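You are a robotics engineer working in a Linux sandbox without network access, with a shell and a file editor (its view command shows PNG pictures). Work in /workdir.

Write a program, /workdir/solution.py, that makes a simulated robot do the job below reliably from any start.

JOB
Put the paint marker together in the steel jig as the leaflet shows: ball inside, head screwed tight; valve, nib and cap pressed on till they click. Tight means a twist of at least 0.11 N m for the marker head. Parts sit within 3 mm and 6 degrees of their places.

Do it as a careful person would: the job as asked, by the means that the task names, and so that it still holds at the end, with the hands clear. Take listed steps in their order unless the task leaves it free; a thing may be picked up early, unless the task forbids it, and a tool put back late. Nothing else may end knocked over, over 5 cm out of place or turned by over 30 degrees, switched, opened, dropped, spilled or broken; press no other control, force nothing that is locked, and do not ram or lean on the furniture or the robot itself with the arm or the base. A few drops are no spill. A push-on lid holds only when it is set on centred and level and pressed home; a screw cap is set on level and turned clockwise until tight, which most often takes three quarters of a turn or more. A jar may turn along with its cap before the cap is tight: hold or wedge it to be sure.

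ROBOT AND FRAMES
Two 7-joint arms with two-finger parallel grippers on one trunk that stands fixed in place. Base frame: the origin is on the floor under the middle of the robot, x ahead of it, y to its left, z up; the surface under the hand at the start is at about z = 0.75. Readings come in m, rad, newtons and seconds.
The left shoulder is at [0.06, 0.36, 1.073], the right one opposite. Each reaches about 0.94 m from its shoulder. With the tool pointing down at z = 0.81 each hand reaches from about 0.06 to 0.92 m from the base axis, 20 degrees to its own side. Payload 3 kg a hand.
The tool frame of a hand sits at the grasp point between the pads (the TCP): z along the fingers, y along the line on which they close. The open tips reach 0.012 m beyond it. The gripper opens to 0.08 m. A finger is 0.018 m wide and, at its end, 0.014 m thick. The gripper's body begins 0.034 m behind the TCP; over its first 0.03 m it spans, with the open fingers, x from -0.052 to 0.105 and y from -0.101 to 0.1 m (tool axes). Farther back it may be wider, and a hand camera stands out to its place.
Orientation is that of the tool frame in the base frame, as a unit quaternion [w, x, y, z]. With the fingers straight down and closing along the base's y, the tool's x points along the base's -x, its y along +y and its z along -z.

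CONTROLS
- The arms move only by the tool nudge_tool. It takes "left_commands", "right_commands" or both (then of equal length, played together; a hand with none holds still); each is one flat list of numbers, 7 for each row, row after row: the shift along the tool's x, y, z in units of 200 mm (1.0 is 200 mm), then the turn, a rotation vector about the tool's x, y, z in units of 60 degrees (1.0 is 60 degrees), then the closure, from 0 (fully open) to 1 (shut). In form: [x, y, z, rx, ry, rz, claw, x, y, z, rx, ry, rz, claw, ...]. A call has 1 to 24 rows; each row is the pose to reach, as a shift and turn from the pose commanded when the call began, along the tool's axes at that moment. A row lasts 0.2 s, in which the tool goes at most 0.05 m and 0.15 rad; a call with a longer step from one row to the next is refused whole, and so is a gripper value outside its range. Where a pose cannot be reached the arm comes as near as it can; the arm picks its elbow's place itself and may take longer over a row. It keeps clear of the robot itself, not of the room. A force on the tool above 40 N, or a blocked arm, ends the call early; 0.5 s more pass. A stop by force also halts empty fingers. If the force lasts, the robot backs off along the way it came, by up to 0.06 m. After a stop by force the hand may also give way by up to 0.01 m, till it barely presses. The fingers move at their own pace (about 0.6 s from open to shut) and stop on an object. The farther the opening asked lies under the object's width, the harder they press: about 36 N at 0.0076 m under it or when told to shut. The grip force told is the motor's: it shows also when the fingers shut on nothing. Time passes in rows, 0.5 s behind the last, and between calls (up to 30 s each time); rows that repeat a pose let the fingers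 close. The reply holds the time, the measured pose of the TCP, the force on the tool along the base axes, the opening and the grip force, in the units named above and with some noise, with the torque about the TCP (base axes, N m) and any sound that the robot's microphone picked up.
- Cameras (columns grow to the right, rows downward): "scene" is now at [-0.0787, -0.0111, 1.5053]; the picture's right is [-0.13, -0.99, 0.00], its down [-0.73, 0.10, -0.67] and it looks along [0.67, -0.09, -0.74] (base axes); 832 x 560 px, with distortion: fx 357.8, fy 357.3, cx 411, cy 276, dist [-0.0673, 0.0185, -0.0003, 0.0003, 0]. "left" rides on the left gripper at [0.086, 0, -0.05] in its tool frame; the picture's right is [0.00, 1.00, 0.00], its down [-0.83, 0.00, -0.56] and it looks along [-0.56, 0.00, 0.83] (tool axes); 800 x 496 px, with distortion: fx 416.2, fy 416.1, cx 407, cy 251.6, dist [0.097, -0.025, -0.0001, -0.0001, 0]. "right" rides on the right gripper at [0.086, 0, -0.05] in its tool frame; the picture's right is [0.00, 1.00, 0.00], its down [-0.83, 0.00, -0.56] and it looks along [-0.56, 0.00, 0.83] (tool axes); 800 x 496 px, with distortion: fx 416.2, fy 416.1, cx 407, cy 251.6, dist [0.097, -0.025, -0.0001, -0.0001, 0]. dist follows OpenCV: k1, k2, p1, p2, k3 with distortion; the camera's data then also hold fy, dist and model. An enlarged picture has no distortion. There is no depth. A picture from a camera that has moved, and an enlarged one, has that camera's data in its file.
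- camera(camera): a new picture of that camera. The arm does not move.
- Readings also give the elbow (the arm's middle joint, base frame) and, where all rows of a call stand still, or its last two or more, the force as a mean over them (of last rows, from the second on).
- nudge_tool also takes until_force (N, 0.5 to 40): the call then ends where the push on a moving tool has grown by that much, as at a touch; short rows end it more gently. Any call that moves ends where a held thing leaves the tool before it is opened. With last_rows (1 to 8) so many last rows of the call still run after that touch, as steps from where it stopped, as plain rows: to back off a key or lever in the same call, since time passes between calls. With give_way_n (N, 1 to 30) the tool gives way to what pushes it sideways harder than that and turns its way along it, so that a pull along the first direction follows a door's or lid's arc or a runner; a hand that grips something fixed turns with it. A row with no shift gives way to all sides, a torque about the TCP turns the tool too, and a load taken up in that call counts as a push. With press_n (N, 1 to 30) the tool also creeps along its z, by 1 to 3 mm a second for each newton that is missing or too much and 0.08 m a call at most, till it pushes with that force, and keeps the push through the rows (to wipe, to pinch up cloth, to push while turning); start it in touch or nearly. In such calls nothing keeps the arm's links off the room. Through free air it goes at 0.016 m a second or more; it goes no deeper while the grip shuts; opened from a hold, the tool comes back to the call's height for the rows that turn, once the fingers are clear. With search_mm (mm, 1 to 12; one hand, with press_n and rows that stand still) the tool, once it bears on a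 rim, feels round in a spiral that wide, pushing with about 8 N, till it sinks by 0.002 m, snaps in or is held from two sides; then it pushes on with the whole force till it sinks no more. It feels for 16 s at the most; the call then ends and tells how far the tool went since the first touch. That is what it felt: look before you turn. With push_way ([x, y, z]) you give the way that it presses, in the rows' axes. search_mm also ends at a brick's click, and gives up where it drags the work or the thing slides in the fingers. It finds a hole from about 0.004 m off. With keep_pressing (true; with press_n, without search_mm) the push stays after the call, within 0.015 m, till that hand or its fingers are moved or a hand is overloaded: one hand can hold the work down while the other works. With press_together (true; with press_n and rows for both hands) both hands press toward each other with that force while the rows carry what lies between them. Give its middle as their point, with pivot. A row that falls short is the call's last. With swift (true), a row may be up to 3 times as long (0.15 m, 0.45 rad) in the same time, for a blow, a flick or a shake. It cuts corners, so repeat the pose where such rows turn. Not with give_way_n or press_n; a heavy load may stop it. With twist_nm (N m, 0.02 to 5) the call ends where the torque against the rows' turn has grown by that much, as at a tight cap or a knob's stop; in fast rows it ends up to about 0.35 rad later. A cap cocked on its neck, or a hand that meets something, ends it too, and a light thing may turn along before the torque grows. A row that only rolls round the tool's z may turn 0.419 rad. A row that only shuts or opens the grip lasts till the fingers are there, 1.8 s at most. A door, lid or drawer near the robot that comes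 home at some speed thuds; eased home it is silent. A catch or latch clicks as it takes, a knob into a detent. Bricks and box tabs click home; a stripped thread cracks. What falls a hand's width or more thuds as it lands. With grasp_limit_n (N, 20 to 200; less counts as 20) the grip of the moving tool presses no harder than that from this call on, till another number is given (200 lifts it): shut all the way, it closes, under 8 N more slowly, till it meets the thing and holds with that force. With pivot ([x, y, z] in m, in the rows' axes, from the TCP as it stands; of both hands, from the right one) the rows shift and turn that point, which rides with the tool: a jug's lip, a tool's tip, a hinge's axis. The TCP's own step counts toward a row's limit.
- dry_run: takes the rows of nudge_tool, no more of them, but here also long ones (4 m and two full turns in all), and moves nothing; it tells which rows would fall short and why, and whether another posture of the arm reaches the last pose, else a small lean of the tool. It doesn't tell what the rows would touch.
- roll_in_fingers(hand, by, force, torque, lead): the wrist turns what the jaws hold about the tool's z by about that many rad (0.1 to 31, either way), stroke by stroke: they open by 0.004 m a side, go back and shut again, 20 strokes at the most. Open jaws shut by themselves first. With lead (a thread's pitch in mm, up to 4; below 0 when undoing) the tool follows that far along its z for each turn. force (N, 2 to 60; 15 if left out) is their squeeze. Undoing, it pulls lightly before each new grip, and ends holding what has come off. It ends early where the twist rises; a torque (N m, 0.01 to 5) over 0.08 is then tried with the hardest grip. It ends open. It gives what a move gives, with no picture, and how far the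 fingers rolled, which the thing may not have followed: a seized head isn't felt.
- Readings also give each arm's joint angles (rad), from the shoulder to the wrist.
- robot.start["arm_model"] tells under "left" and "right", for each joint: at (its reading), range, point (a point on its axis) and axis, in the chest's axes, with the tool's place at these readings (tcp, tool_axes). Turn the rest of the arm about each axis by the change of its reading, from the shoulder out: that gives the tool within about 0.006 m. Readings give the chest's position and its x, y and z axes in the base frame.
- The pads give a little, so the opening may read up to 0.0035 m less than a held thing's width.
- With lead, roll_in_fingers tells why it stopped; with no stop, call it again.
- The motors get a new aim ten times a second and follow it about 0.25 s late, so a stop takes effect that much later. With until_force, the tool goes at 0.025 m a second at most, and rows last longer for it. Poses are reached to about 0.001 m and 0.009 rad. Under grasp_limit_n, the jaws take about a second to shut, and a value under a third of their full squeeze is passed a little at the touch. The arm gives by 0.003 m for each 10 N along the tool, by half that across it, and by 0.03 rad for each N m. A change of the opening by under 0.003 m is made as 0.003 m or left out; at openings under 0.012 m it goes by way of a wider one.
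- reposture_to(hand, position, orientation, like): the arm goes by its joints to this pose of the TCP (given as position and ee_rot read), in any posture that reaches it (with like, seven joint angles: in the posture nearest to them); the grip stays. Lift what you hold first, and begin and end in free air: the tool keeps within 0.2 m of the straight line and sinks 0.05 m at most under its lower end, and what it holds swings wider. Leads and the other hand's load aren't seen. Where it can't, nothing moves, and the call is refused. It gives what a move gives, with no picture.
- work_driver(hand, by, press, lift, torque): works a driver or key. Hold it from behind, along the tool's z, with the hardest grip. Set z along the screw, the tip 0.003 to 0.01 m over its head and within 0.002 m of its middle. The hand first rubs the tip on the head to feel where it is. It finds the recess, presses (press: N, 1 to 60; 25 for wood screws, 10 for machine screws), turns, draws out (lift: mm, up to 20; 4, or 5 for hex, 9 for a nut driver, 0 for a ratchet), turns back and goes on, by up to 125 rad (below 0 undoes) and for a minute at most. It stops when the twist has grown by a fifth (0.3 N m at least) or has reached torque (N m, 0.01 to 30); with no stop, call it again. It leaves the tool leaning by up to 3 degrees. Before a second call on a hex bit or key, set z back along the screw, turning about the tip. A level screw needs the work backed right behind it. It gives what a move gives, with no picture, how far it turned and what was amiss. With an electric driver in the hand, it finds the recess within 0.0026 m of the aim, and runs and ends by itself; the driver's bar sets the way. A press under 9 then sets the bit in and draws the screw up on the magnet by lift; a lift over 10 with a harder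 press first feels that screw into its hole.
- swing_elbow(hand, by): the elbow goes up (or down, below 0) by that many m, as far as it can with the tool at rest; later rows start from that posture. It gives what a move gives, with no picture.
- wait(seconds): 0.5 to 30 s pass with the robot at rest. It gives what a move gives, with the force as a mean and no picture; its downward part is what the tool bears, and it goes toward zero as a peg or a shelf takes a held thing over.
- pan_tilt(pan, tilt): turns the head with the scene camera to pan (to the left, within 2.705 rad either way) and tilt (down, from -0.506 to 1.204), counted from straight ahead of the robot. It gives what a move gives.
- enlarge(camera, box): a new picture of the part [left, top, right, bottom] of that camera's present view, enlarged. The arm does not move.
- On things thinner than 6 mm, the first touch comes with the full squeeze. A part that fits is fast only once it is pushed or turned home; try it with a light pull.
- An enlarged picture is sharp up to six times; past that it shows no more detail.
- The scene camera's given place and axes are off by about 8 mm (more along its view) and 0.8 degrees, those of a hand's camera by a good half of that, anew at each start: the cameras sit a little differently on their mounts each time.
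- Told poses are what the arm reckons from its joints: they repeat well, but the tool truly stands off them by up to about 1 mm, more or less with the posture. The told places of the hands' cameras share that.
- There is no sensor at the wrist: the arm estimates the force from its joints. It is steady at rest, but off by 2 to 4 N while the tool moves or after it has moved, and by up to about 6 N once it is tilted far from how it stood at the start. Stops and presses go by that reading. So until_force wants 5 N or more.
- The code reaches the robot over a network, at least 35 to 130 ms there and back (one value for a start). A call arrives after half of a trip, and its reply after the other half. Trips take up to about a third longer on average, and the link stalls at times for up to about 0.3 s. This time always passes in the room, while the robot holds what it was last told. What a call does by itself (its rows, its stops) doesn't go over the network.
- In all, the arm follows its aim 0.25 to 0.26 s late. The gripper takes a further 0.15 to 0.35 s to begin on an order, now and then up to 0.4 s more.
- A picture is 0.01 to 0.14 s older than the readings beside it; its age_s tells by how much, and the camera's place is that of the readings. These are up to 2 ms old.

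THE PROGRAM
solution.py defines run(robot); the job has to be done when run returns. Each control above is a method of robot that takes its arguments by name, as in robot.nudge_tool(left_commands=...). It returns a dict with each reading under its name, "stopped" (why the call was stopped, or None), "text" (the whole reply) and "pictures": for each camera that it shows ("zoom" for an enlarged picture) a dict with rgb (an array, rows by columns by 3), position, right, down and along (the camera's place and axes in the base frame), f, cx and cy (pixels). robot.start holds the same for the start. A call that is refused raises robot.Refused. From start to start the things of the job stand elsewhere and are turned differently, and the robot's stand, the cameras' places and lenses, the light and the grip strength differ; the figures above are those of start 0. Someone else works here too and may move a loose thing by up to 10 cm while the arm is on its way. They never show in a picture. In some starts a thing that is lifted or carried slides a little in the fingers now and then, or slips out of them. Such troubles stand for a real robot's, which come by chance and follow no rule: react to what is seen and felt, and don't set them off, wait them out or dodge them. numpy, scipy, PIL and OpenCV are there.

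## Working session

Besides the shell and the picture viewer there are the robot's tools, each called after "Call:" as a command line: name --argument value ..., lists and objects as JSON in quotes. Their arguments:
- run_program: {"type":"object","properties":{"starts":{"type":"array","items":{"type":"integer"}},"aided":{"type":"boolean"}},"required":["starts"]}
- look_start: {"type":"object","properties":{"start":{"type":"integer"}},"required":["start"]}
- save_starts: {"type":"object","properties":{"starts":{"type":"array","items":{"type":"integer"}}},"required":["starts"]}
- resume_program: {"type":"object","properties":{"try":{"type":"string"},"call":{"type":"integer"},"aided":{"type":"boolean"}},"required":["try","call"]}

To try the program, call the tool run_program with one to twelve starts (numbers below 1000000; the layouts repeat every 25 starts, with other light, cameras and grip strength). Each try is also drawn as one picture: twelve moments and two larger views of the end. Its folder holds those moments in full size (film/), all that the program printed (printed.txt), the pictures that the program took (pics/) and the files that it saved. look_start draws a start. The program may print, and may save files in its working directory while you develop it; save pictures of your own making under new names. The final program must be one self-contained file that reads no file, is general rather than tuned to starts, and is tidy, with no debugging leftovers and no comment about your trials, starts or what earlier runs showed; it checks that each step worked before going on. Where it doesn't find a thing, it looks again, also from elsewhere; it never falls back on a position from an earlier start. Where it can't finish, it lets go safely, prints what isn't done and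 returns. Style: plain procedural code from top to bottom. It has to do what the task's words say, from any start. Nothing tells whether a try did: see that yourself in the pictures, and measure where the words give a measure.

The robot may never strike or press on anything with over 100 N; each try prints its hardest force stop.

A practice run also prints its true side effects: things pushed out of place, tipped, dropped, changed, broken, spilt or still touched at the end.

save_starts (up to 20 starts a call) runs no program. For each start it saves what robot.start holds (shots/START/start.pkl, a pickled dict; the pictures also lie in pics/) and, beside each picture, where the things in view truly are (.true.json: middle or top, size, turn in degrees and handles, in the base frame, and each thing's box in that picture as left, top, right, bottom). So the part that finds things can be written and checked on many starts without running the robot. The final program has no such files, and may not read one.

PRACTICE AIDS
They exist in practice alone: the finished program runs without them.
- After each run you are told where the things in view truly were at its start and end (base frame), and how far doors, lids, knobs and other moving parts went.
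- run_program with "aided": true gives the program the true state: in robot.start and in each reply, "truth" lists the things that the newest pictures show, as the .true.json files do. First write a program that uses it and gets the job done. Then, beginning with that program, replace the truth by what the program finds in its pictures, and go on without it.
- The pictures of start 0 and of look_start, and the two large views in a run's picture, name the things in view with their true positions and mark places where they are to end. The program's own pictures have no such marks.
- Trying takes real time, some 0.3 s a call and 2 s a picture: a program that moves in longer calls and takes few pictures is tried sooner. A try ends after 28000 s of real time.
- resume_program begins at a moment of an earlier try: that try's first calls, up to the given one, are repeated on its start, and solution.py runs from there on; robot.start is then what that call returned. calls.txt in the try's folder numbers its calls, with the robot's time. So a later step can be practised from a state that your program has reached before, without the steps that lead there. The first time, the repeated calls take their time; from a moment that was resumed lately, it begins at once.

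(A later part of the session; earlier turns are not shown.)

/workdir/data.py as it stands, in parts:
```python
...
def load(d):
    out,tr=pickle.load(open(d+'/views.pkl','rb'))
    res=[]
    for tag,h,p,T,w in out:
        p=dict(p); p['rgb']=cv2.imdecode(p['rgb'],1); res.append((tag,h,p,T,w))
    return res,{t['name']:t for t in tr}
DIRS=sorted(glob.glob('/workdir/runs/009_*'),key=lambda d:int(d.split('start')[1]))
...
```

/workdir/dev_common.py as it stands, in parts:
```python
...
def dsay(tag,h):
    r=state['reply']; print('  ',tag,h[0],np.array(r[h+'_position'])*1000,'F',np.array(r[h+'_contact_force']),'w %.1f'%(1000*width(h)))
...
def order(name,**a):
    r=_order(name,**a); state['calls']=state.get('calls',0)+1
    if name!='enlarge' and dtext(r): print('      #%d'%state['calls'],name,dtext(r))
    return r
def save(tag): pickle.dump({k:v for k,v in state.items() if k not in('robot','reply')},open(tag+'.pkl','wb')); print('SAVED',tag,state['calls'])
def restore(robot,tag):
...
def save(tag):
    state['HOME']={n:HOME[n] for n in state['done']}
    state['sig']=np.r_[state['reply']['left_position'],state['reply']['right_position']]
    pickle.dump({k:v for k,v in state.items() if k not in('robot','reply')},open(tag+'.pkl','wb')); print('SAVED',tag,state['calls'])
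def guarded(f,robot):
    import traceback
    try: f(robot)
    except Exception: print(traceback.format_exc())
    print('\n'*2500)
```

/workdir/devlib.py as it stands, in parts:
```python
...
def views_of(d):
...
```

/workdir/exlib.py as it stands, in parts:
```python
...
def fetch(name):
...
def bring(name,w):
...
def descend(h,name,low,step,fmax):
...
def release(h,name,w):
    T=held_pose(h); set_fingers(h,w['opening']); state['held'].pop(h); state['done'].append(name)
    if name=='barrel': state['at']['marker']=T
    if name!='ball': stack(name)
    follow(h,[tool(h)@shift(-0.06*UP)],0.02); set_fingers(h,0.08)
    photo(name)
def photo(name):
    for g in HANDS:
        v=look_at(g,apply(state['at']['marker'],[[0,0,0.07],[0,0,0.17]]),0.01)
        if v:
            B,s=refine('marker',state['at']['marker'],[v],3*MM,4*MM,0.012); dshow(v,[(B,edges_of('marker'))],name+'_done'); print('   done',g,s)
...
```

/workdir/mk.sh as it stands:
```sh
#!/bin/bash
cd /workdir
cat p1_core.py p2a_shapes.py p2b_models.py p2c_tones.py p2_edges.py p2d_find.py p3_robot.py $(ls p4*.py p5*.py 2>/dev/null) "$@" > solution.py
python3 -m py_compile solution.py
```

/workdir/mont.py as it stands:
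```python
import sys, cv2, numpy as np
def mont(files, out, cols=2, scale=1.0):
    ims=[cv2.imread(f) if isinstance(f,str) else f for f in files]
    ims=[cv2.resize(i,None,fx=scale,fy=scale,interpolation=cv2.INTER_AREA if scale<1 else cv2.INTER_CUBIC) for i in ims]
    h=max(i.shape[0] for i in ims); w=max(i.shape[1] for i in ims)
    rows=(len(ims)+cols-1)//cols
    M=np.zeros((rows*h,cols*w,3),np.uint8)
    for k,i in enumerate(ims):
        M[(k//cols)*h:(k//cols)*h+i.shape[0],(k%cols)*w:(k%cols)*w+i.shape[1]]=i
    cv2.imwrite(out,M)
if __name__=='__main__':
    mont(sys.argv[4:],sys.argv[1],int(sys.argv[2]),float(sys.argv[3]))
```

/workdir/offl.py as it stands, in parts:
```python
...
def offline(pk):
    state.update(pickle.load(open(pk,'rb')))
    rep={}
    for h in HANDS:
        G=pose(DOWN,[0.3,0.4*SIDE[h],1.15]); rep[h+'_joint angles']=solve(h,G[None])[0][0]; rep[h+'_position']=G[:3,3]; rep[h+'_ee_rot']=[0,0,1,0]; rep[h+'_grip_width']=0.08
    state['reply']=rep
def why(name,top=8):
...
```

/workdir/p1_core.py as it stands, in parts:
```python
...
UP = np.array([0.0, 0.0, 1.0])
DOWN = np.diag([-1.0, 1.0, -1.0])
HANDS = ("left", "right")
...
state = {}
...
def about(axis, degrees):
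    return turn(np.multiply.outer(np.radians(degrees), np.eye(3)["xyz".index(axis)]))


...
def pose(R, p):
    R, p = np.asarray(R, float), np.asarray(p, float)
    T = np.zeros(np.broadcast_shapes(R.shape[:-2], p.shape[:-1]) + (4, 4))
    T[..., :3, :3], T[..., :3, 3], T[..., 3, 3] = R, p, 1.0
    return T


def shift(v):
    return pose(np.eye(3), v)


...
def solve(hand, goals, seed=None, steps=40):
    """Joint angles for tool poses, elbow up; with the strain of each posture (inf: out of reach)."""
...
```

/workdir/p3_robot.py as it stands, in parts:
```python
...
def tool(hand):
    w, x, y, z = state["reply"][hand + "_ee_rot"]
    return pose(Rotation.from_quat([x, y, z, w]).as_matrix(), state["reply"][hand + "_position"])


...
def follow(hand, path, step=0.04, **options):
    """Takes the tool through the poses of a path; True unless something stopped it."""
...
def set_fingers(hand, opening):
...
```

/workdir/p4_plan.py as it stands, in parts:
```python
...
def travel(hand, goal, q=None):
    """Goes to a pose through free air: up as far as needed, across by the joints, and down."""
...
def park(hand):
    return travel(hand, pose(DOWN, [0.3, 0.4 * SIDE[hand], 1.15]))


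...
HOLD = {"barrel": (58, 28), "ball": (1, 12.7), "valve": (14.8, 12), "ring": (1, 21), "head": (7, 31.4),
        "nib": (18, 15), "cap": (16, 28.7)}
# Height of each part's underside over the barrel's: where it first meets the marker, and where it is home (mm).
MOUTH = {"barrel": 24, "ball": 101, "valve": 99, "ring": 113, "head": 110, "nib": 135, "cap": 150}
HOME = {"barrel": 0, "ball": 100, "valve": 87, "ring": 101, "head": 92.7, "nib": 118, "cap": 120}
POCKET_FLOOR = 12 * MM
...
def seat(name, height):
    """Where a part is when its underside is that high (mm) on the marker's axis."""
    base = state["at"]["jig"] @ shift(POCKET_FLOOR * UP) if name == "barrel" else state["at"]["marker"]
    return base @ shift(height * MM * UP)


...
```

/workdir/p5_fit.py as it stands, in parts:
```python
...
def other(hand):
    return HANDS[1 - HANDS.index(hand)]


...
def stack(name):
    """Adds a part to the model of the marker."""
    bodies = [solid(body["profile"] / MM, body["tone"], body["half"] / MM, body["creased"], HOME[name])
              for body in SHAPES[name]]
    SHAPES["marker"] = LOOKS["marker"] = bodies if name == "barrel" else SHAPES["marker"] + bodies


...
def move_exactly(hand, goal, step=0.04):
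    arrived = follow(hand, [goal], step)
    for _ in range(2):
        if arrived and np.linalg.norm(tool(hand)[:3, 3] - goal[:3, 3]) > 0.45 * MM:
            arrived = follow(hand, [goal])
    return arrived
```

View /workdir/runs/017_start10/film.png

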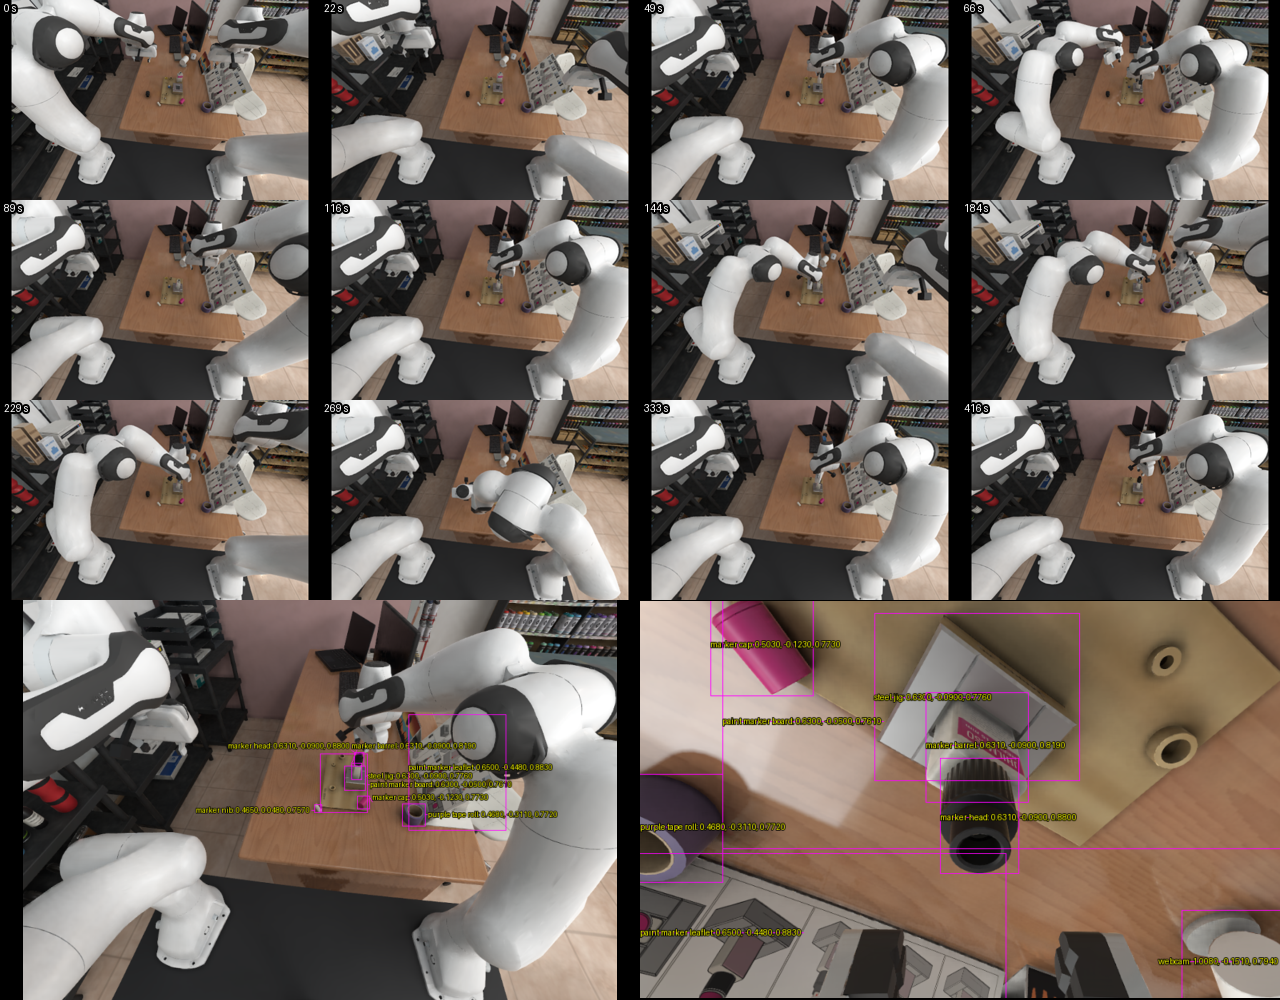

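```bash
cd /workdir && cat > ex6.py <<'EOF'
def main(robot):
    s=pickle.load(open('/workdir/runs/016_start10/head.pkl','rb')); state.update(s); state.update(robot=robot,reply=robot.start); HOME.update(state.get('HOME',{}))
    for n in state['done']:
        if n!='ball': stack(n)
    h='right'; state['closure'][h]=1-0.048/0.08
    for k in range(6):
        r=order('roll_in_fingers',hand=h,by=3.0,force=15,torque=0.2,lead=2.0); dsay('rolled',h); print(r['stopped'],r['right_wrist_torque'],r['time'])
        if r['fingers rolled']<2.8 or r['stopped']: break
    follow(h,[tool(h)@shift(-0.07*UP)],0.02)
    photo('head')
def run(robot): guarded(main,robot)
EOF
./mk.sh dev_common.py exlib.py ex6.py
```

```text
(no output)
```

Call:
resume_program --try "017_start10" --call 272

```text
start 10: the program ran to its end; ended at 431 s after 3 calls; force stops 0; side effects: none; picture: runs/018_start10/film.png
truly, at the start (base frame, m): steel jig middle [0.63, -0.09, 0.776], turned -180.0 degrees; marker barrel middle [0.742, -0.103, 0.807], turned 104.0 degrees; mixing ball middle [0.522, 0.005, 0.764], turned 179.0 degrees; yellow flow ring middle [0.763, 0.012, 0.762], turned -72.0 degrees; marker valve middle [0.653, -0.019, 0.771], turned -160.0 degrees; marker head middle [0.546, 0.149, 0.766], turned -83.0 degrees; marker nib middle [0.465, 0.048, 0.757], turned 128.0 degrees; marker cap middle [0.502, -0.125, 0.772], turned 31.0 degrees; paint marker leaflet middle [0.65, -0.448, 0.883], turned -180.0 degrees; purple tape roll middle [0.468, -0.311, 0.772], turned 0.0 degrees; paint marker board middle [0.63, -0.05, 0.761], turned -180.0 degrees
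truly, at the end (base frame, m): steel jig middle [0.63, -0.09, 0.776], turned 180.0 degrees; marker barrel middle [0.63, -0.09, 0.819], turned 0.0 degrees; marker head middle [0.63, -0.09, 0.879], turned -47.0 degrees; marker nib middle [0.465, 0.048, 0.757], turned 128.0 degrees; marker cap middle [0.503, -0.123, 0.773], turned 60.0 degrees; paint marker board middle [0.63, -0.05, 0.761], turned 180.0 degrees; purple tape roll middle [0.468, -0.311, 0.772], turned 0.0 degrees; paint marker leaflet middle [0.65, -0.448, 0.883], turned -180.0 degrees; webcam middle [1.008, -0.151, 0.794], turned 0.0 degrees
```

```bash
cd /workdir && grep -v '^$' runs/018_start10/printed.txt | cut -c1-600 | head -70
```

```text
      #259 roll_in_fingers ['fingers rolled: 0.559', 'strokes: 2', 'stopped: the twist at the wrist rose to the torque asked for']
   rolled r [630.1 -89.7 881.6] F [1.3 0.6 1.3] w 48.5
the twist at the wrist rose to the torque asked for [-0.24, 0.19, -0.02] 429.4
   done right 0.2542130250429334
```

```bash
cd /workdir && cat > ex6.py <<'EOF'
def main(robot):
    s=pickle.load(open('/workdir/runs/016_start10/head.pkl','rb')); state.update(s); state.update(robot=robot,reply=robot.start); HOME.update(state.get('HOME',{}))
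    for n in state['done']:
        if n!='ball': stack(n)
    h='right'; state['closure'][h]=1-0.048/0.08
    for tq in (0.06,0.11,0.16,0.16,0.2,0.3,0.45,0.7):
        r=order('roll_in_fingers',hand=h,by=2.0,force=15,torque=tq,lead=2.0); dsay('rolled',h); print(tq,r['stopped'],r['right_wrist_torque'],r['time'])
        r=order('camera',camera=h); print({t['name'][-5:]:(t['centre'][2],t.get('turn',t.get('turned'))) for t in r['truth'] if t['name'] in('marker head','steel jig','marker barrel')})
    print(r['truth'][0])
    follow(h,[tool(h)@shift(-0.07*UP)],0.02)
    photo('head')
def run(robot): guarded(main,robot)
EOF
./mk.sh dev_common.py exlib.py ex6.py; python3 -c "
import json,glob
print(json.load(open(glob.glob('shots/0/pics/*left*.true.json')[0]))) " | cut -c1-600
```

```text
{'time_s': 0.0, 'things': [{'name': 'steel jig', 'centre': [0.609, -0.124, 0.776], 'size': [0.1, 0.08, 0.036], 'yaw': 23.0, 'tilt': 0, 'foot_top_z': [0.758, 0.794], 'box': [-13, 134, 165, 285]}, {'name': 'marker barrel', 'centre': [0.763, -0.196, 0.773], 'size': [0.046, 0.028, 0.099], 'yaw': -99.0, 'tilt': 90, 'foot_top_z': [0.75, 0.796], 'box': [1, 315, 133, 374]}, {'name': 'mixing ball', 'centre': [0.513, -0.003, 0.764], 'size': [0.013, 0.013, 0.013], 'yaw': 151.0, 'tilt': 0, 'foot_top_z': [0.758, 0.771], 'box': [181, 86, 201, 105]}, {'name': 'yellow flow ring', 'centre': [0.699, -0.016, 0.7
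```

Call:
resume_program --try "017_start10" --call 272 --aided true

```text
start 10: the program ran to its end; ended at 562 s after 18 calls; force stops 0; side effects: none; picture: runs/019_start10/film.png
truly, at the start (base frame, m): steel jig middle [0.63, -0.09, 0.776], turned -180.0 degrees; marker barrel middle [0.742, -0.103, 0.807], turned 104.0 degrees; mixing ball middle [0.522, 0.005, 0.764], turned 179.0 degrees; yellow flow ring middle [0.763, 0.012, 0.762], turned -72.0 degrees; marker valve middle [0.653, -0.019, 0.771], turned -160.0 degrees; marker head middle [0.546, 0.149, 0.766], turned -83.0 degrees; marker nib middle [0.465, 0.048, 0.757], turned 128.0 degrees; marker cap middle [0.502, -0.125, 0.772], turned 31.0 degrees; paint marker leaflet middle [0.65, -0.448, 0.883], turned -180.0 degrees; purple tape roll middle [0.468, -0.311, 0.772], turned 0.0 degrees; paint marker board middle [0.63, -0.05, 0.761], turned -180.0 degrees
truly, at the end (base frame, m): steel jig middle [0.63, -0.09, 0.776], turned 179.0 degrees; marker barrel middle [0.63, -0.09, 0.819], turned -2.0 degrees; marker head middle [0.63, -0.09, 0.879], turned -49.0 degrees; marker nib middle [0.465, 0.048, 0.757], turned 128.0 degrees; marker cap middle [0.502, -0.123, 0.773], turned 60.0 degrees; paint marker board middle [0.63, -0.05, 0.761], turned 180.0 degrees; purple tape roll middle [0.468, -0.311, 0.772], turned 0.0 degrees; paint marker leaflet middle [0.65, -0.448, 0.883], turned -180.0 degrees; webcam middle [1.008, -0.151, 0.794], turned 0.0 degrees
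```

```bash
cd /workdir && grep -v '^$' runs/019_start10/printed.txt | cut -c1-600 | head -70
```

```text
      #259 roll_in_fingers ['fingers rolled: 0.384', 'strokes: 2', 'stopped: the twist at the wrist rose to the torque asked for']
   rolled r [629.1 -89.8 881.4] F [ 0.1 -1.1  0.2] w 48.5
0.06 the twist at the wrist rose to the torque asked for [0.14, 0.03, -0.01] 435.3
      #260 camera ['taken']
{'l jig': (0.776, None), 'arrel': (0.819, None), ' head': (0.88, None)}
      #261 roll_in_fingers ['fingers rolled: 0.035', 'strokes: 2', 'stopped: the twist at the wrist rose to the torque asked for']
   rolled r [629.2 -89.9 881.3] F [ 1.6 -1.4  0.3] w 48.5
0.11 the twist at the wrist rose to the torque asked for [0.15, 0.16, -0.01] 448.9
      #262 camera ['taken']
{'l jig': (0.776, None), 'arrel': (0.819, None), ' head': (0.879, None)}
      #263 roll_in_fingers ['fingers rolled: 0.035', 'strokes: 2', 'stopped: the twist at the wrist rose to the torque asked for']
   rolled r [629.3 -90.1 881.5] F [-0.2 -1.5  0.5] w 48.5
0.16 the twist at the wrist rose to the torque asked for [0.04, -0.02, -0.11] 462.3
      #264 camera ['taken']
{'l jig': (0.776, None), 'arrel': (0.819, None), ' head': (0.879, None)}
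      #265 roll_in_fingers ['fingers rolled: 0.157', 'strokes: 2', 'stopped: the twist at the wrist rose to the torque asked for']
   rolled r [630.1 -90.4 882.1] F [-0.7 -1.4 -0.8] w 48.8
0.16 the twist at the wrist rose to the torque asked for [0.07, -0.07, -0.05] 475.9
      #266 camera ['taken']
{'l jig': (0.776, None), 'arrel': (0.819, None), ' head': (0.879, None)}
      #267 roll_in_fingers ['fingers rolled: 0.035', 'strokes: 2', 'stopped: the twist at the wrist rose to the torque asked for']
   rolled r [630.3 -90.5 882.2] F [ 1.5 -0.2  0.3] w 47.5
0.2 the twist at the wrist rose to the torque asked for [0.04, 0.03, 0.03] 489.8
      #268 camera ['taken']
{'l jig': (0.776, None), 'arrel': (0.819, None), ' head': (0.879, None)}
      #269 roll_in_fingers ['fingers rolled: 0.192', 'strokes: 2', 'stopped: the twist at the wrist rose to the torque asked for']
   rolled r [630.1 -90.  882.1] F [ 1.4 -1.2  2.7] w 49.2
0.3 the twist at the wrist rose to the torque asked for [0.08, 0.07, -0.01] 510.6
      #270 camera ['taken']
{'l jig': (0.776, None), 'arrel': (0.819, None), ' head': (0.879, None)}
      #271 roll_in_fingers ['fingers rolled: 2.007', 'strokes: 2']
   rolled r [630.  -90.5 882.5] F [ 1.   0.7 -1.9] w 48.2
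0.45 None [-0.12, 0.09, -0.1] 536.2
      #272 camera ['taken']
{'l jig': (0.776, None), 'arrel': (0.819, None), ' head': (0.879, None)}
      #273 roll_in_fingers ['fingers rolled: 2.007', 'strokes: 2']
   rolled r [630.  -90.1 882.4] F [ 0.3 -0.7  1.5] w 48.5
0.7 None [-0.04, 0.02, 0.02] 560.7
      #274 camera ['taken']
{'l jig': (0.776, None), 'arrel': (0.819, None), ' head': (0.879, None)}
{'name': 'steel jig', 'centre': [0.63, -0.09, 0.776], 'size': [0.1, 0.08, 0.036], 'yaw': 179.0, 'tilt': 0, 'foot_top_z': [0.758, 0.794]}
   done right 0.2516221808612213
```

```bash
cd /workdir && sed -i 's/"nib": (18, 15)/"nib": (21, 15)/; s/"nib": 135, "cap": 150}/"nib": 132, "cap": 150}/; s/"nib": 118, "cap": 120}/"nib": 113, "cap": 117}/' p4_plan.py && cat > ex6.py <<'EOF'
def main(robot):
    s=pickle.load(open('/workdir/runs/016_start10/head.pkl','rb')); state.update(s); state.update(robot=robot,reply=robot.start); HOME.update(state.get('HOME',{})); HOME['head']=86.7
    for n in state['done']:
        if n!='ball': stack(n)
    state['calls']=275
    h='right'; state['closure'][h]=1-0.048/0.08
    for name,low,step,fmax in (('nib',108,2,30),('cap',112,2,32)):
        w=fetch(name); bring(name,w); descend(w['hand'],name,low,step,fmax); release(w['hand'],name,w); save(name)
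def run(robot): guarded(main,robot)
EOF
./mk.sh dev_common.py exlib.py ex6.py; tail -3 runs/018_start10/calls.txt
```

```text
273 429.4 s roll_in_fingers
274 431.0 s nudge_tool
275 431.1 s enlarge
```

Call:
resume_program --try "018_start10" --call 275

```text
start 10: the program ran to its end; ended at 438 s after 3 calls; force stops 0; side effects: none; picture: runs/020_start10/film.png
truly, at the start (base frame, m): steel jig middle [0.63, -0.09, 0.776], turned -180.0 degrees; marker barrel middle [0.742, -0.103, 0.807], turned 104.0 degrees; mixing ball middle [0.522, 0.005, 0.764], turned 179.0 degrees; yellow flow ring middle [0.763, 0.012, 0.762], turned -72.0 degrees; marker valve middle [0.653, -0.019, 0.771], turned -160.0 degrees; marker head middle [0.546, 0.149, 0.766], turned -83.0 degrees; marker nib middle [0.465, 0.048, 0.757], turned 128.0 degrees; marker cap middle [0.502, -0.125, 0.772], turned 31.0 degrees; paint marker leaflet middle [0.65, -0.448, 0.883], turned -180.0 degrees; purple tape roll middle [0.468, -0.311, 0.772], turned 0.0 degrees; paint marker board middle [0.63, -0.05, 0.761], turned -180.0 degrees
truly, at the end (base frame, m): steel jig middle [0.63, -0.09, 0.776], turned 180.0 degrees; marker barrel middle [0.63, -0.09, 0.819], turned 0.0 degrees; marker head middle [0.63, -0.09, 0.879], turned -47.0 degrees; marker nib middle [0.465, 0.048, 0.757], turned 128.0 degrees; marker cap middle [0.503, -0.123, 0.773], turned 60.0 degrees; purple tape roll middle [0.468, -0.311, 0.772], turned 0.0 degrees
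```

```bash
cd /workdir && grep -v '^$' runs/020_start10/printed.txt | cut -c1-200 | head -120
```

```text
Traceback (most recent call last):
  File "solution.py", line 1063, in guarded
    try: f(robot)
         ~^^^^^^^
  File "solution.py", line 1150, in main
    w=fetch(name); bring(name,w); descend(w['hand'],name,low,step,fmax); release(w['hand'],name,w); save(name)
  File "solution.py", line 1085, in fetch
    h=w['hand']; print(name,h,w['kind'],w['spin'],round(w['total'],2))
      ~^^^^^^^^
TypeError: 'NoneType' object is not subscriptable
```

```bash
cd /workdir && cat offl.py && cat > t12.py <<'EOF'
exec(open('offl.py').read())
offline('runs/016_start10/head.pkl'); HOME['head']=86.7
for n in state['done']:
    if n!='ball': stack(n)
why('nib')
EOF
python3 t12.py | tail -30; cat devlib.py data.py
```

```text
import glob
for _f in ['p1_core.py','p2a_shapes.py','p2b_models.py','p2c_tones.py','p2_edges.py','p2d_find.py','p3_robot.py']+sorted(glob.glob('/workdir/p4*.py')+glob.glob('/workdir/p5*.py'))+['dev_common.py']: exec(compile(open(_f).read(),_f,'exec'))
from mont import mont
def offline(pk):
    state.update(pickle.load(open(pk,'rb')))
    rep={}
    for h in HANDS:
        G=pose(DOWN,[0.3,0.4*SIDE[h],1.15]); rep[h+'_joint angles']=solve(h,G[None])[0][0]; rep[h+'_position']=G[:3,3]; rep[h+'_ee_rot']=[0,0,1,0]; rep[h+'_grip_width']=0.08
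    state['reply']=rep
def why(name,top=8):
    T=state['at'][name]; rows=[]
    names=['board','n1','n2','n3','leaf','tape','cam','cal','wall']+list(state['at'])
    for G,kind,spin,c in grasps(name):
        P=T@G
        if P[2,2]<-0.55 and abs(P[2,1])<0.55:
            b=np.concatenate([carried((P@shift(-k*UP))[None],gripper(span(name,spin)+2*PLAY)) for k in (0,0.008,0.02,0.04)],1)
            g=[clearance(b,[])[0]]+[clearance(b,[o])[0] for o in obstacles()]
            rows.append((min(g),kind,spin,[((['table']+names)[i],round(x*1000,1)) for i,x in enumerate(g) if x<0.004]))
    for r in sorted(rows,key=lambda r:-r[0])[:top]: print('   ',r[1:])
    ((-50, -5), 180, [('table', np.float64(2.4)), ('board', np.float64(1.5)), ('n1', np.float64(2.4)), ('n2', np.float64(2.4)), ('n3', np.float64(2.4)), ('leaf', np.float64(2.4)), ('tape', np.float64(2.4)), ('cam', np.float64(2.4)), ('cal', np.float64(2.4)), ('wall', np.float64(2.4)), ('jig', np.float64(2.4)), ('nib', np.float64(2.4)), ('cap', np.float64(2.4)), ('marker', np.float64(2.4))])
    ((-60, -5), 180, [('table', np.float64(2.8)), ('board', np.float64(1.4)), ('n1', np.float64(2.8)), ('n2', np.float64(2.8)), ('n3', np.float64(2.8)), ('leaf', np.float64(2.8)), ('tape', np.float64(2.8)), ('cam', np.float64(2.8)), ('cal', np.float64(2.8)), ('wall', np.float64(2.8)), ('jig', np.float64(2.8)), ('nib', np.float64(2.8)), ('cap', np.float64(2.8)), ('marker', np.float64(2.8))])
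    ((60, 5), 0, [('table', np.float64(2.8)), ('board', np.float64(1.4)), ('n1', np.float64(2.8)), ('n2', np.float64(2.8)), ('n3', np.float64(2.8)), ('leaf', np.float64(2.8)), ('tape', np.float64(2.8)), ('cam', np.float64(2.8)), ('cal', np.float64(2.8)), ('wall', np.float64(2.8)), ('jig', np.float64(2.8)), ('nib', np.float64(2.8)), ('cap', np.float64(2.8)), ('marker', np.float64(2.8))])
    ((-40, -5), 180, [('table', np.float64(2.3)), ('board', np.float64(1.3)), ('n1', np.float64(2.3)), ('n2', np.float64(2.3)), ('n3', np.float64(2.3)), ('leaf', np.float64(2.3)), ('tape', np.float64(2.3)), ('cam', np.float64(2.3)), ('cal', np.float64(2.3)), ('wall', np.float64(2.3)), ('jig', np.float64(2.3)), ('nib', np.float64(2.3)), ('cap', np.float64(2.3)), ('marker', np.float64(2.3))])
    ((-50, -2.5), 180, [('table', np.float64(-0.1)), ('board', np.float64(-0.1)), ('n1', np.float64(-0.1)), ('n2', np.float64(-0.1)), ('n3', np.float64(-0.1)), ('leaf', np.float64(-0.1)), ('tape', np.float64(-0.1)), ('cam', np.float64(-0.1)), ('cal', np.float64(-0.1)), ('wall', np.float64(-0.1)), ('jig', np.float64(-0.1)), ('nib', np.float64(-0.1)), ('cap', np.float64(-0.1)), ('marker', np.float64(-0.1))])
    ((-40, -2.5), 180, [('table', np.float64(-0.2)), ('board', np.float64(-0.2)), ('n1', np.float64(-0.2)), ('n2', np.float64(-0.2)), ('n3', np.float64(-0.2)), ('leaf', np.float64(-0.2)), ('tape', np.float64(-0.2)), ('cam', np.float64(-0.2)), ('cal', np.float64(-0.2)), ('wall', np.float64(-0.2)), ('jig', np.float64(-0.2)), ('nib', np.float64(-0.2)), ('cap', np.float64(-0.2)), ('marker', np.float64(-0.2))])
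    ((75, 5), 0, [('board', np.float64(-0.5))])
    ((-75, -5), 180, [('board', np.float64(-0.5))])
for _f in ['p1_core.py','p2a_shapes.py','p2b_models.py','p2c_tones.py','p2_edges.py','p2d_find.py']: exec(open('/workdir/'+_f).read())
from data import *
from mont import mont
np.set_printoptions(precision=2,suppress=True,linewidth=200)
FULL={'jig':'steel jig','barrel':'marker barrel','ball':'mixing ball','valve':'marker valve','ring':'yellow flow ring','head':'marker head','nib':'marker nib','cap':'marker cap'}
M0=np.load('/workdir/tmp/M0.npy'); FX,FT=pickle.load(open('/workdir/tmp/fingfit2.pkl','rb'))
GAUGE=shift([0.0004,-0.00012,-0.0004])
def views_of(d):
    i=2*DIRS2.index(d) if d in DIRS2 else 8+2*DIRS.index(d)
    o,t=load(d); V={}
    for k,hh in enumerate(HANDS):
        M=GAUGE@inverse(FT[i+k])@M0
        oo=[x for x in o if x[1]==hh]; wh=[]
        for tag,h,p,T,w in oo:
            if tag[:4]=='open':
                v=dict(eye=M,f=p['f'],centre=np.array([p['cx'],p['cy']]))
                wh.append(np.median(sample(p['rgb'].astype(np.float32),project(v,np.array([[[0.008,(2*int(tag[4])-1)*0.052,z] for z in np.linspace(-0.002,0.008,30)]])))[0],0))
        wh=np.mean(wh,0); gain=wh.mean()/wh/255
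        for tag,h,p,T,w in oo:
            V.setdefault((tag,h),[]).append(make_view(p['rgb']*gain.astype(np.float32),T@M,p['f'],(p['cx'],p['cy']),np.ones(p['rgb'].shape[:2],np.float32)))
    return V,t
def draw(v,T,ed,im=None):
    if im is None: im=np.clip(v['rgb'][...,::-1]*255,0,255).astype(np.uint8).copy()
    e=ed(T,v,0.0005)
    for u,t in zip(project(v,apply(T,e[0])),e[3]):
        if abs(u).max()<5000: cv2.circle(im,tuple(int(x) for x in np.round(u*8)),8,(0,255,0) if t else (0,0,255),-1,cv2.LINE_AA,3)
    return im
def crop(v,P,im,w=0.035,size=380):
    u=project(v,P); r=w*v['f']/np.linalg.norm(P-v['eye'][:3,3]); s=size/2/r
    return cv2.warpAffine(im,np.array([[s,0,size/2-s*u[0]],[0,s,size/2-s*u[1]]]),(size,size),flags=cv2.INTER_LINEAR)
import pickle,glob,cv2,numpy as np
def load(d):
    out,tr=pickle.load(open(d+'/views.pkl','rb'))
    res=[]
    for tag,h,p,T,w in out:
        p=dict(p); p['rgb']=cv2.imdecode(p['rgb'],1); res.append((tag,h,p,T,w))
    return res,{t['name']:t for t in tr}
DIRS=sorted(glob.glob('/workdir/runs/009_*'),key=lambda d:int(d.split('start')[1]))
def grid(im,step=50):
    im=im.copy()
    for x in range(0,im.shape[1],step): cv2.line(im,(x,0),(x,6),(0,255,0),1); cv2.putText(im,str(x),(x,18),0,0.35,(0,255,0),1)
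    for y in range(0,im.shape[0],step): cv2.line(im,(0,y),(6,y),(0,255,0),1); cv2.putText(im,str(y),(8,y+4),0,0.35,(0,255,0),1)
    return im
DIRS2=sorted(glob.glob('/workdir/runs/010_*'),key=lambda d:int(d.split('start')[1]))
```

```bash
cd /workdir && cat > ex6.py <<'EOF'
def topgrip(hand,height):
    turns=pose(about('z',np.arange(0,360,15.0)),[0,0,0])
    poses=seat('head',height)@turns@pose(DOWN,[0,0,0])
    q,strain=solve(hand,poses)
    k=np.argmin(strain+np.abs(q[:,6]-state['arm'][hand]['range'][6].mean())*0.3)
    return poses[k],q[k],strain[k]
def main(robot):
    restore(robot,'head')
    best={g:topgrip(g,HOME['head']+24) for g in HANDS}
    h=min(HANDS,key=lambda g:best[g][2]); P,q,s=best[h]
    park(other(h))
    print(h,s,travel(h,P@shift(-0.07*UP),q))
    set_fingers(h,0.042)
    move_exactly(h,P,0.01); dsay('at',h)
    for k in range(2):
        r=order('roll_in_fingers',hand=h,by=30.0,force=15,torque=0.22,lead=2.0); dsay('rolled',h)
    follow(h,[tool(h)@shift(-0.07*UP)],0.02)
    state['closure'][h]=0; HOME['head']=86.7
    for n in state['done']:
        if n!='ball': stack(n)
    photo('head'); save('screwed')
    for name,low,step,fmax in (('nib',108,2,30),('cap',112,2,32)):
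        w=fetch(name); bring(name,w); descend(w['hand'],name,low,step,fmax); release(w['hand'],name,w); save(name)
def run(robot): guarded(main,robot)
EOF
./mk.sh dev_common.py exlib.py ex6.py
```

```text
(no output)
```

Call:
resume_program --try "016_start22" --call 258

```text
start 22: the program ran to its end; ended at 565 s after 133 calls; force stops 0; side effects: none; picture: runs/021_start22/film.png
truly, at the start (base frame, m): steel jig middle [0.603, -0.002, 0.776], turned 179.0 degrees; marker barrel middle [0.734, 0.006, 0.807], turned -32.0 degrees; mixing ball middle [0.479, 0.131, 0.764], turned -133.0 degrees; yellow flow ring middle [0.748, 0.114, 0.762], turned -96.0 degrees; marker valve middle [0.664, 0.096, 0.771], turned 1.0 degrees; marker head middle [0.425, 0.021, 0.766], turned -178.0 degrees; marker nib middle [0.715, 0.06, 0.765], turned -21.0 degrees; marker cap middle [0.524, 0.123, 0.772], turned 146.0 degrees; purple tape roll middle [0.468, -0.211, 0.772], turned 0.0 degrees; paint marker leaflet middle [0.65, -0.348, 0.883], turned -180.0 degrees; paint marker board middle [0.63, 0.05, 0.761], turned -180.0 degrees
truly, at the end (base frame, m): steel jig middle [0.603, -0.002, 0.776], turned 179.0 degrees; marker barrel middle [0.604, -0.002, 0.819], turned -1.0 degrees; mixing ball middle [0.602, -0.004, 0.78], turned 7.0 degrees; yellow flow ring middle [0.604, -0.002, 0.876], turned 64.0 degrees; marker valve middle [0.603, -0.002, 0.87], turned 121.0 degrees; marker head middle [0.603, -0.002, 0.879], turned 158.0 degrees; marker nib middle [0.603, -0.002, 0.905], turned 55.0 degrees; marker cap middle [0.603, -0.002, 0.909], turned 22.0 degrees; paint marker board middle [0.63, 0.05, 0.761], turned -180.0 degrees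; paint marker leaflet middle [0.65, -0.348, 0.883], turned -180.0 degrees; purple tape roll middle [0.468, -0.211, 0.772], turned 0.0 degrees; webcam middle [1.008, -0.051, 0.794], turned 0.0 degrees
```

```bash
cd /workdir && grep -v '^$' runs/021_start22/printed.txt | cut -c1-200 | head -120
```

```text
right 4.218143870274234e-06 True
   at r [603.5  -1.5 886.5] F [ 0.7  0.3 -1. ] w 42.0
      #268 roll_in_fingers ['fingers rolled: 18.675', 'strokes: 7']
   rolled r [602.1  -2.5 881.8] F [ 0.2  0.7 -1.2] w 48.6
      #269 roll_in_fingers ['fingers rolled: 0.035', 'strokes: 2', 'stopped: the twist at the wrist rose to the torque asked for']
   rolled r [602.4  -2.4 881.6] F [ 0.4  0.4 -1.4] w 48.6
   done left 0.4916640223385827
   done right 0.45385635724853113
SAVED screwed 272
nib left (-75, -5) 180 2.88
   travel True
   relook nib [0.82 0.82 0.52 0.52]
   floor gap -0.8
   at [716.65  59.33 765.58] [ 0.22  0.98 -0.01]
   at grasp l [720.3  75.5 774.7] F [-2.2  0.1 -0.1] w 23.4
   goal [720.08  74.42 774.12]
   gripped l [720.2  74.3 774.6] F [-1.9 -0.1  0.2] w 13.6
   grip force 33.8
   lifted l [720.8  74.8 814.3] F [-0.5  1.1  0.8] w 13.6
   travel 0.6199218997856151 True
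      sight left 0.56 0.48 [-0.12 -0.63 -0.02] [-0.34 -1.32 23.73] [-0.21  0.77  0.  ]
   watch True
      sight left 0.63 0.74 [-1.24 -0.86 -0.03] [0.67 0.4  7.  ] [-0.12  0.14  0.  ]
      sight right 0.41 0.76 [-0.66 -1.26  1.11] [1.09 0.47 6.87] [-1.02 -0.1  -0.01]
      fused [0.03 0.02 0.01] [-0.27 -0.24 -0.01]
      sight left 0.53 0.60 [ 0.14 -0.29  0.11] [ 0.03 -0.31  4.31] [0.65 1.04 0.  ]
      sight right 0.42 0.75 [-1.07 -0.24  0.71] [-0.01  0.06  4.17] [-0.23  0.36  0.  ]
      fused [ 0.31  0.33 -0.24] [-0.65 -0.65  0.  ]
      -0.3 -0.2 131.9  F -0 0 0.1
      0.0 0.6 130.0  F -0 0 0.1
      -0.1 -0.3 128.1  F -0 1 -0.1
      -0.3 -0.2 125.9  F 0 0 -0.6
      -0.3 -0.3 124.0  F -0 -0 -0.1
      -0.1 -0.2 121.9  F -1 0 0.1
      -0.1 0.8 120.2  F -1 0 0.1
      0.0 -0.1 118.4  F -0 -0 1.7
      -0.1 -0.1 118.3  F -0 0 5.1
      -0.3 0.3 118.1  F -1 0 9.4
      -0.4 0.3 117.9  F -0 0 13.5
      #321 nudge_tool ['heard: snap']
      -0.4 0.7 117.0  F -1 0 15.6
   done left 0.4539023503963753
   done right 0.3686542683046211
SAVED nib 326
cap left (-40, 0) 180 1.86
   travel True
   relook cap [0.8  0.8  0.45 0.45]
   floor gap -1.1
   at [522.44 123.18 772.35] [0.74 0.67 0.  ]
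   at grasp l [529.4 130.  774.8] F [-2.2 -0.4  1.2] w 37.4
   goal [529.75 129.86 774.77]
   gripped l [529.5 130.  775. ] F [-1.7 -0.2  1.6] w 28.3
   grip force 34.2
   lifted l [529.1 130.  814.8] F [-2.  -1.5  0.3] w 28.3
   travel 0.31338669059041413 True
      sight left 0.40 0.77 [ 0.95  0.98 -0.55] [-2.15 -2.64 25.92] [0.5  0.33 0.  ]
   watch True
      sight left 0.36 0.82 [0.81 0.69 0.44] [-0.76 -0.91  6.61] [ 0.58 -0.15 -0.  ]
      sight right 0.48 0.67 [0.24 0.58 0.28] [1.22 0.36 7.3 ] [-0.35 -1.16 -0.02]
      fused [1.99 1.14 0.56] [-0.85 -0.46 -0.01]
      sight left 0.37 0.75 [-0.09  0.28  0.39] [-2.26 -1.52  3.13] [ 0.96  0.15 -0.  ]
      sight right 0.49 0.64 [ 0.94 -0.31 -0.53] [-0.26 -0.6   4.12] [ 0.2  -0.25 -0.  ]
      fused [2.07 1.23 0.61] [-0.73 -0.37  0.  ]
      -0.7 -0.2 150.1  F -1 2 -0.1
      -0.3 -0.1 148.6  F -1 2 -0.2
      -0.5 -0.1 146.0  F -1 1 0.5
      0.3 -0.1 144.2  F -2 2 0.3
      1.0 0.0 142.0  F -1 2 0.1
      0.5 0.1 140.8  F -1 2 -0.1
      0.2 0.1 138.3  F -1 2 0.9
      0.2 0.2 136.4  F -1 3 0.5
      -0.8 0.1 134.1  F -1 2 0.1
      0.4 0.3 132.3  F -1 2 0.0
      0.3 0.3 130.2  F -1 1 0.2
      0.3 -1.0 128.2  F -0 1 0.6
      -0.7 0.1 126.2  F -1 2 0.9
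      0.2 0.2 124.3  F -2 2 0.2
      0.3 0.2 122.2  F -2 2 0.9
      -0.6 0.2 120.0  F -2 1 1.0
      0.1 0.3 118.3  F -3 0 2.0
      -0.1 0.5 118.1  F -3 0 5.3
      0.1 -0.1 117.9  F -3 0 9.1
      #386 nudge_tool ['heard: snap']
      0.7 0.4 117.0  F -2 1 12.1
   done left 0.49444983045470425
   done right 0.5164253379880002
SAVED cap 391
```

```bash
cd /workdir && python3 mont.py tmp/m.jpg 3 0.55 runs/021_start22/d*done.jpg runs/021_start22/d04[0-9]_cap_right.jpg; ls runs/021_start22
```

```text
calls.txt
cap.pkl
d036_head_done.jpg
d037_head_done.jpg
d038_nib.jpg
d039_nib_left.jpg
d040_nib_left.jpg
d041_nib_right.jpg
d042_nib_left.jpg
d043_nib_right.jpg
d044_nib_done.jpg
d045_nib_done.jpg
d046_cap.jpg
d047_cap_left.jpg
d048_cap_left.jpg
d049_cap_right.jpg
d050_cap_left.jpg
d051_cap_right.jpg
d052_cap_done.jpg
d053_cap_done.jpg
film
film.png
nib.pkl
pics
printed.txt
screwed.pkl
solution.py
v036_head_done.pkl
v037_head_done.pkl
v038_nib.pkl
v039_nib_left.pkl
v040_nib_left.pkl
v041_nib_right.pkl
v042_nib_left.pkl
v043_nib_right.pkl
v044_nib_done.pkl
v045_nib_done.pkl
v046_cap.pkl
v047_cap_left.pkl
v048_cap_left.pkl
v049_cap_right.pkl
v050_cap_left.pkl
v051_cap_right.pkl
v052_cap_done.pkl
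v053_cap_done.pkl
```

View /workdir/tmp/m.jpg

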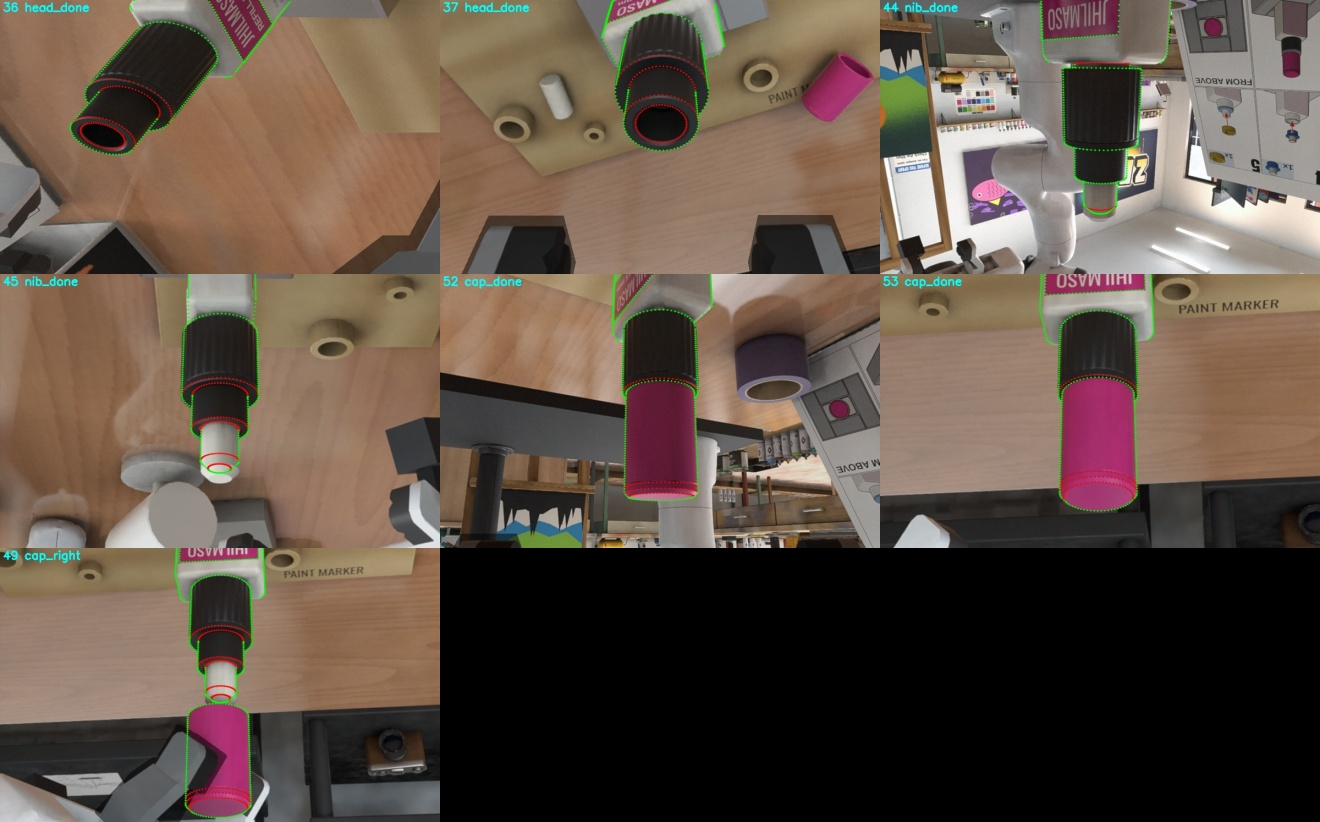

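```bash
cd /workdir && sed -i 's/"nib": (21, 15)/"nib": (17.5, 15)/; s/"nib": 132, "cap": 150}/"nib": 132, "cap": 152.5}/; s/"nib": 113, "cap": 117}/"nib": 117.5, "cap": 117.3}/' p4_plan.py && cat mont.py && cat > t13.py <<'EOF'
exec(open('devlib.py').read())
print(DIRS)
V,t=views_of(DIRS[3])
ims=[np.clip(v['rgb'][...,::-1]*255,0,255).astype(np.uint8) for h in HANDS for v in V[('tile',h)]]
print([i.shape for i in ims], V[('tile','left')][0]['eye'], V[('tile','left')][0]['f'])
rows=[np.hstack([ims[0],ims[1],ims[4],ims[5]]),np.hstack([ims[2],ims[3],ims[6],ims[7]])]
cv2.imwrite('tmp/m.jpg',cv2.resize(np.vstack(rows),None,fx=0.55,fy=0.55,interpolation=cv2.INTER_AREA))
EOF
python3 t13.py
```

```text
import sys, cv2, numpy as np
def mont(files, out, cols=2, scale=1.0):
    ims=[cv2.imread(f) if isinstance(f,str) else f for f in files]
    ims=[cv2.resize(i,None,fx=scale,fy=scale,interpolation=cv2.INTER_AREA if scale<1 else cv2.INTER_CUBIC) for i in ims]
    h=max(i.shape[0] for i in ims); w=max(i.shape[1] for i in ims)
    rows=(len(ims)+cols-1)//cols
    M=np.zeros((rows*h,cols*w,3),np.uint8)
    for k,i in enumerate(ims):
        M[(k//cols)*h:(k//cols)*h+i.shape[0],(k%cols)*w:(k%cols)*w+i.shape[1]]=i
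    cv2.imwrite(out,M)
if __name__=='__main__':
    mont(sys.argv[4:],sys.argv[1],int(sys.argv[2]),float(sys.argv[3]))
['/workdir/runs/009_start0', '/workdir/runs/009_start2', '/workdir/runs/009_start3', '/workdir/runs/009_start5', '/workdir/runs/009_start7', '/workdir/runs/009_start8', '/workdir/runs/009_start11', '/workdir/runs/009_start15', '/workdir/runs/009_start18', '/workdir/runs/009_start19', '/workdir/runs/009_start21', '/workdir/runs/009_start24']
[(499, 800, 3), (499, 800, 3), (499, 800, 3), (499, 800, 3), (499, 800, 3), (499, 800, 3), (499, 800, 3), (499, 800, 3)] [[-0.    0.96  0.28  0.44]
 [ 0.99  0.05 -0.14  0.14]
 [-0.15  0.28 -0.95  1.31]
 [ 0.    0.    0.    1.  ]] 887.7
```

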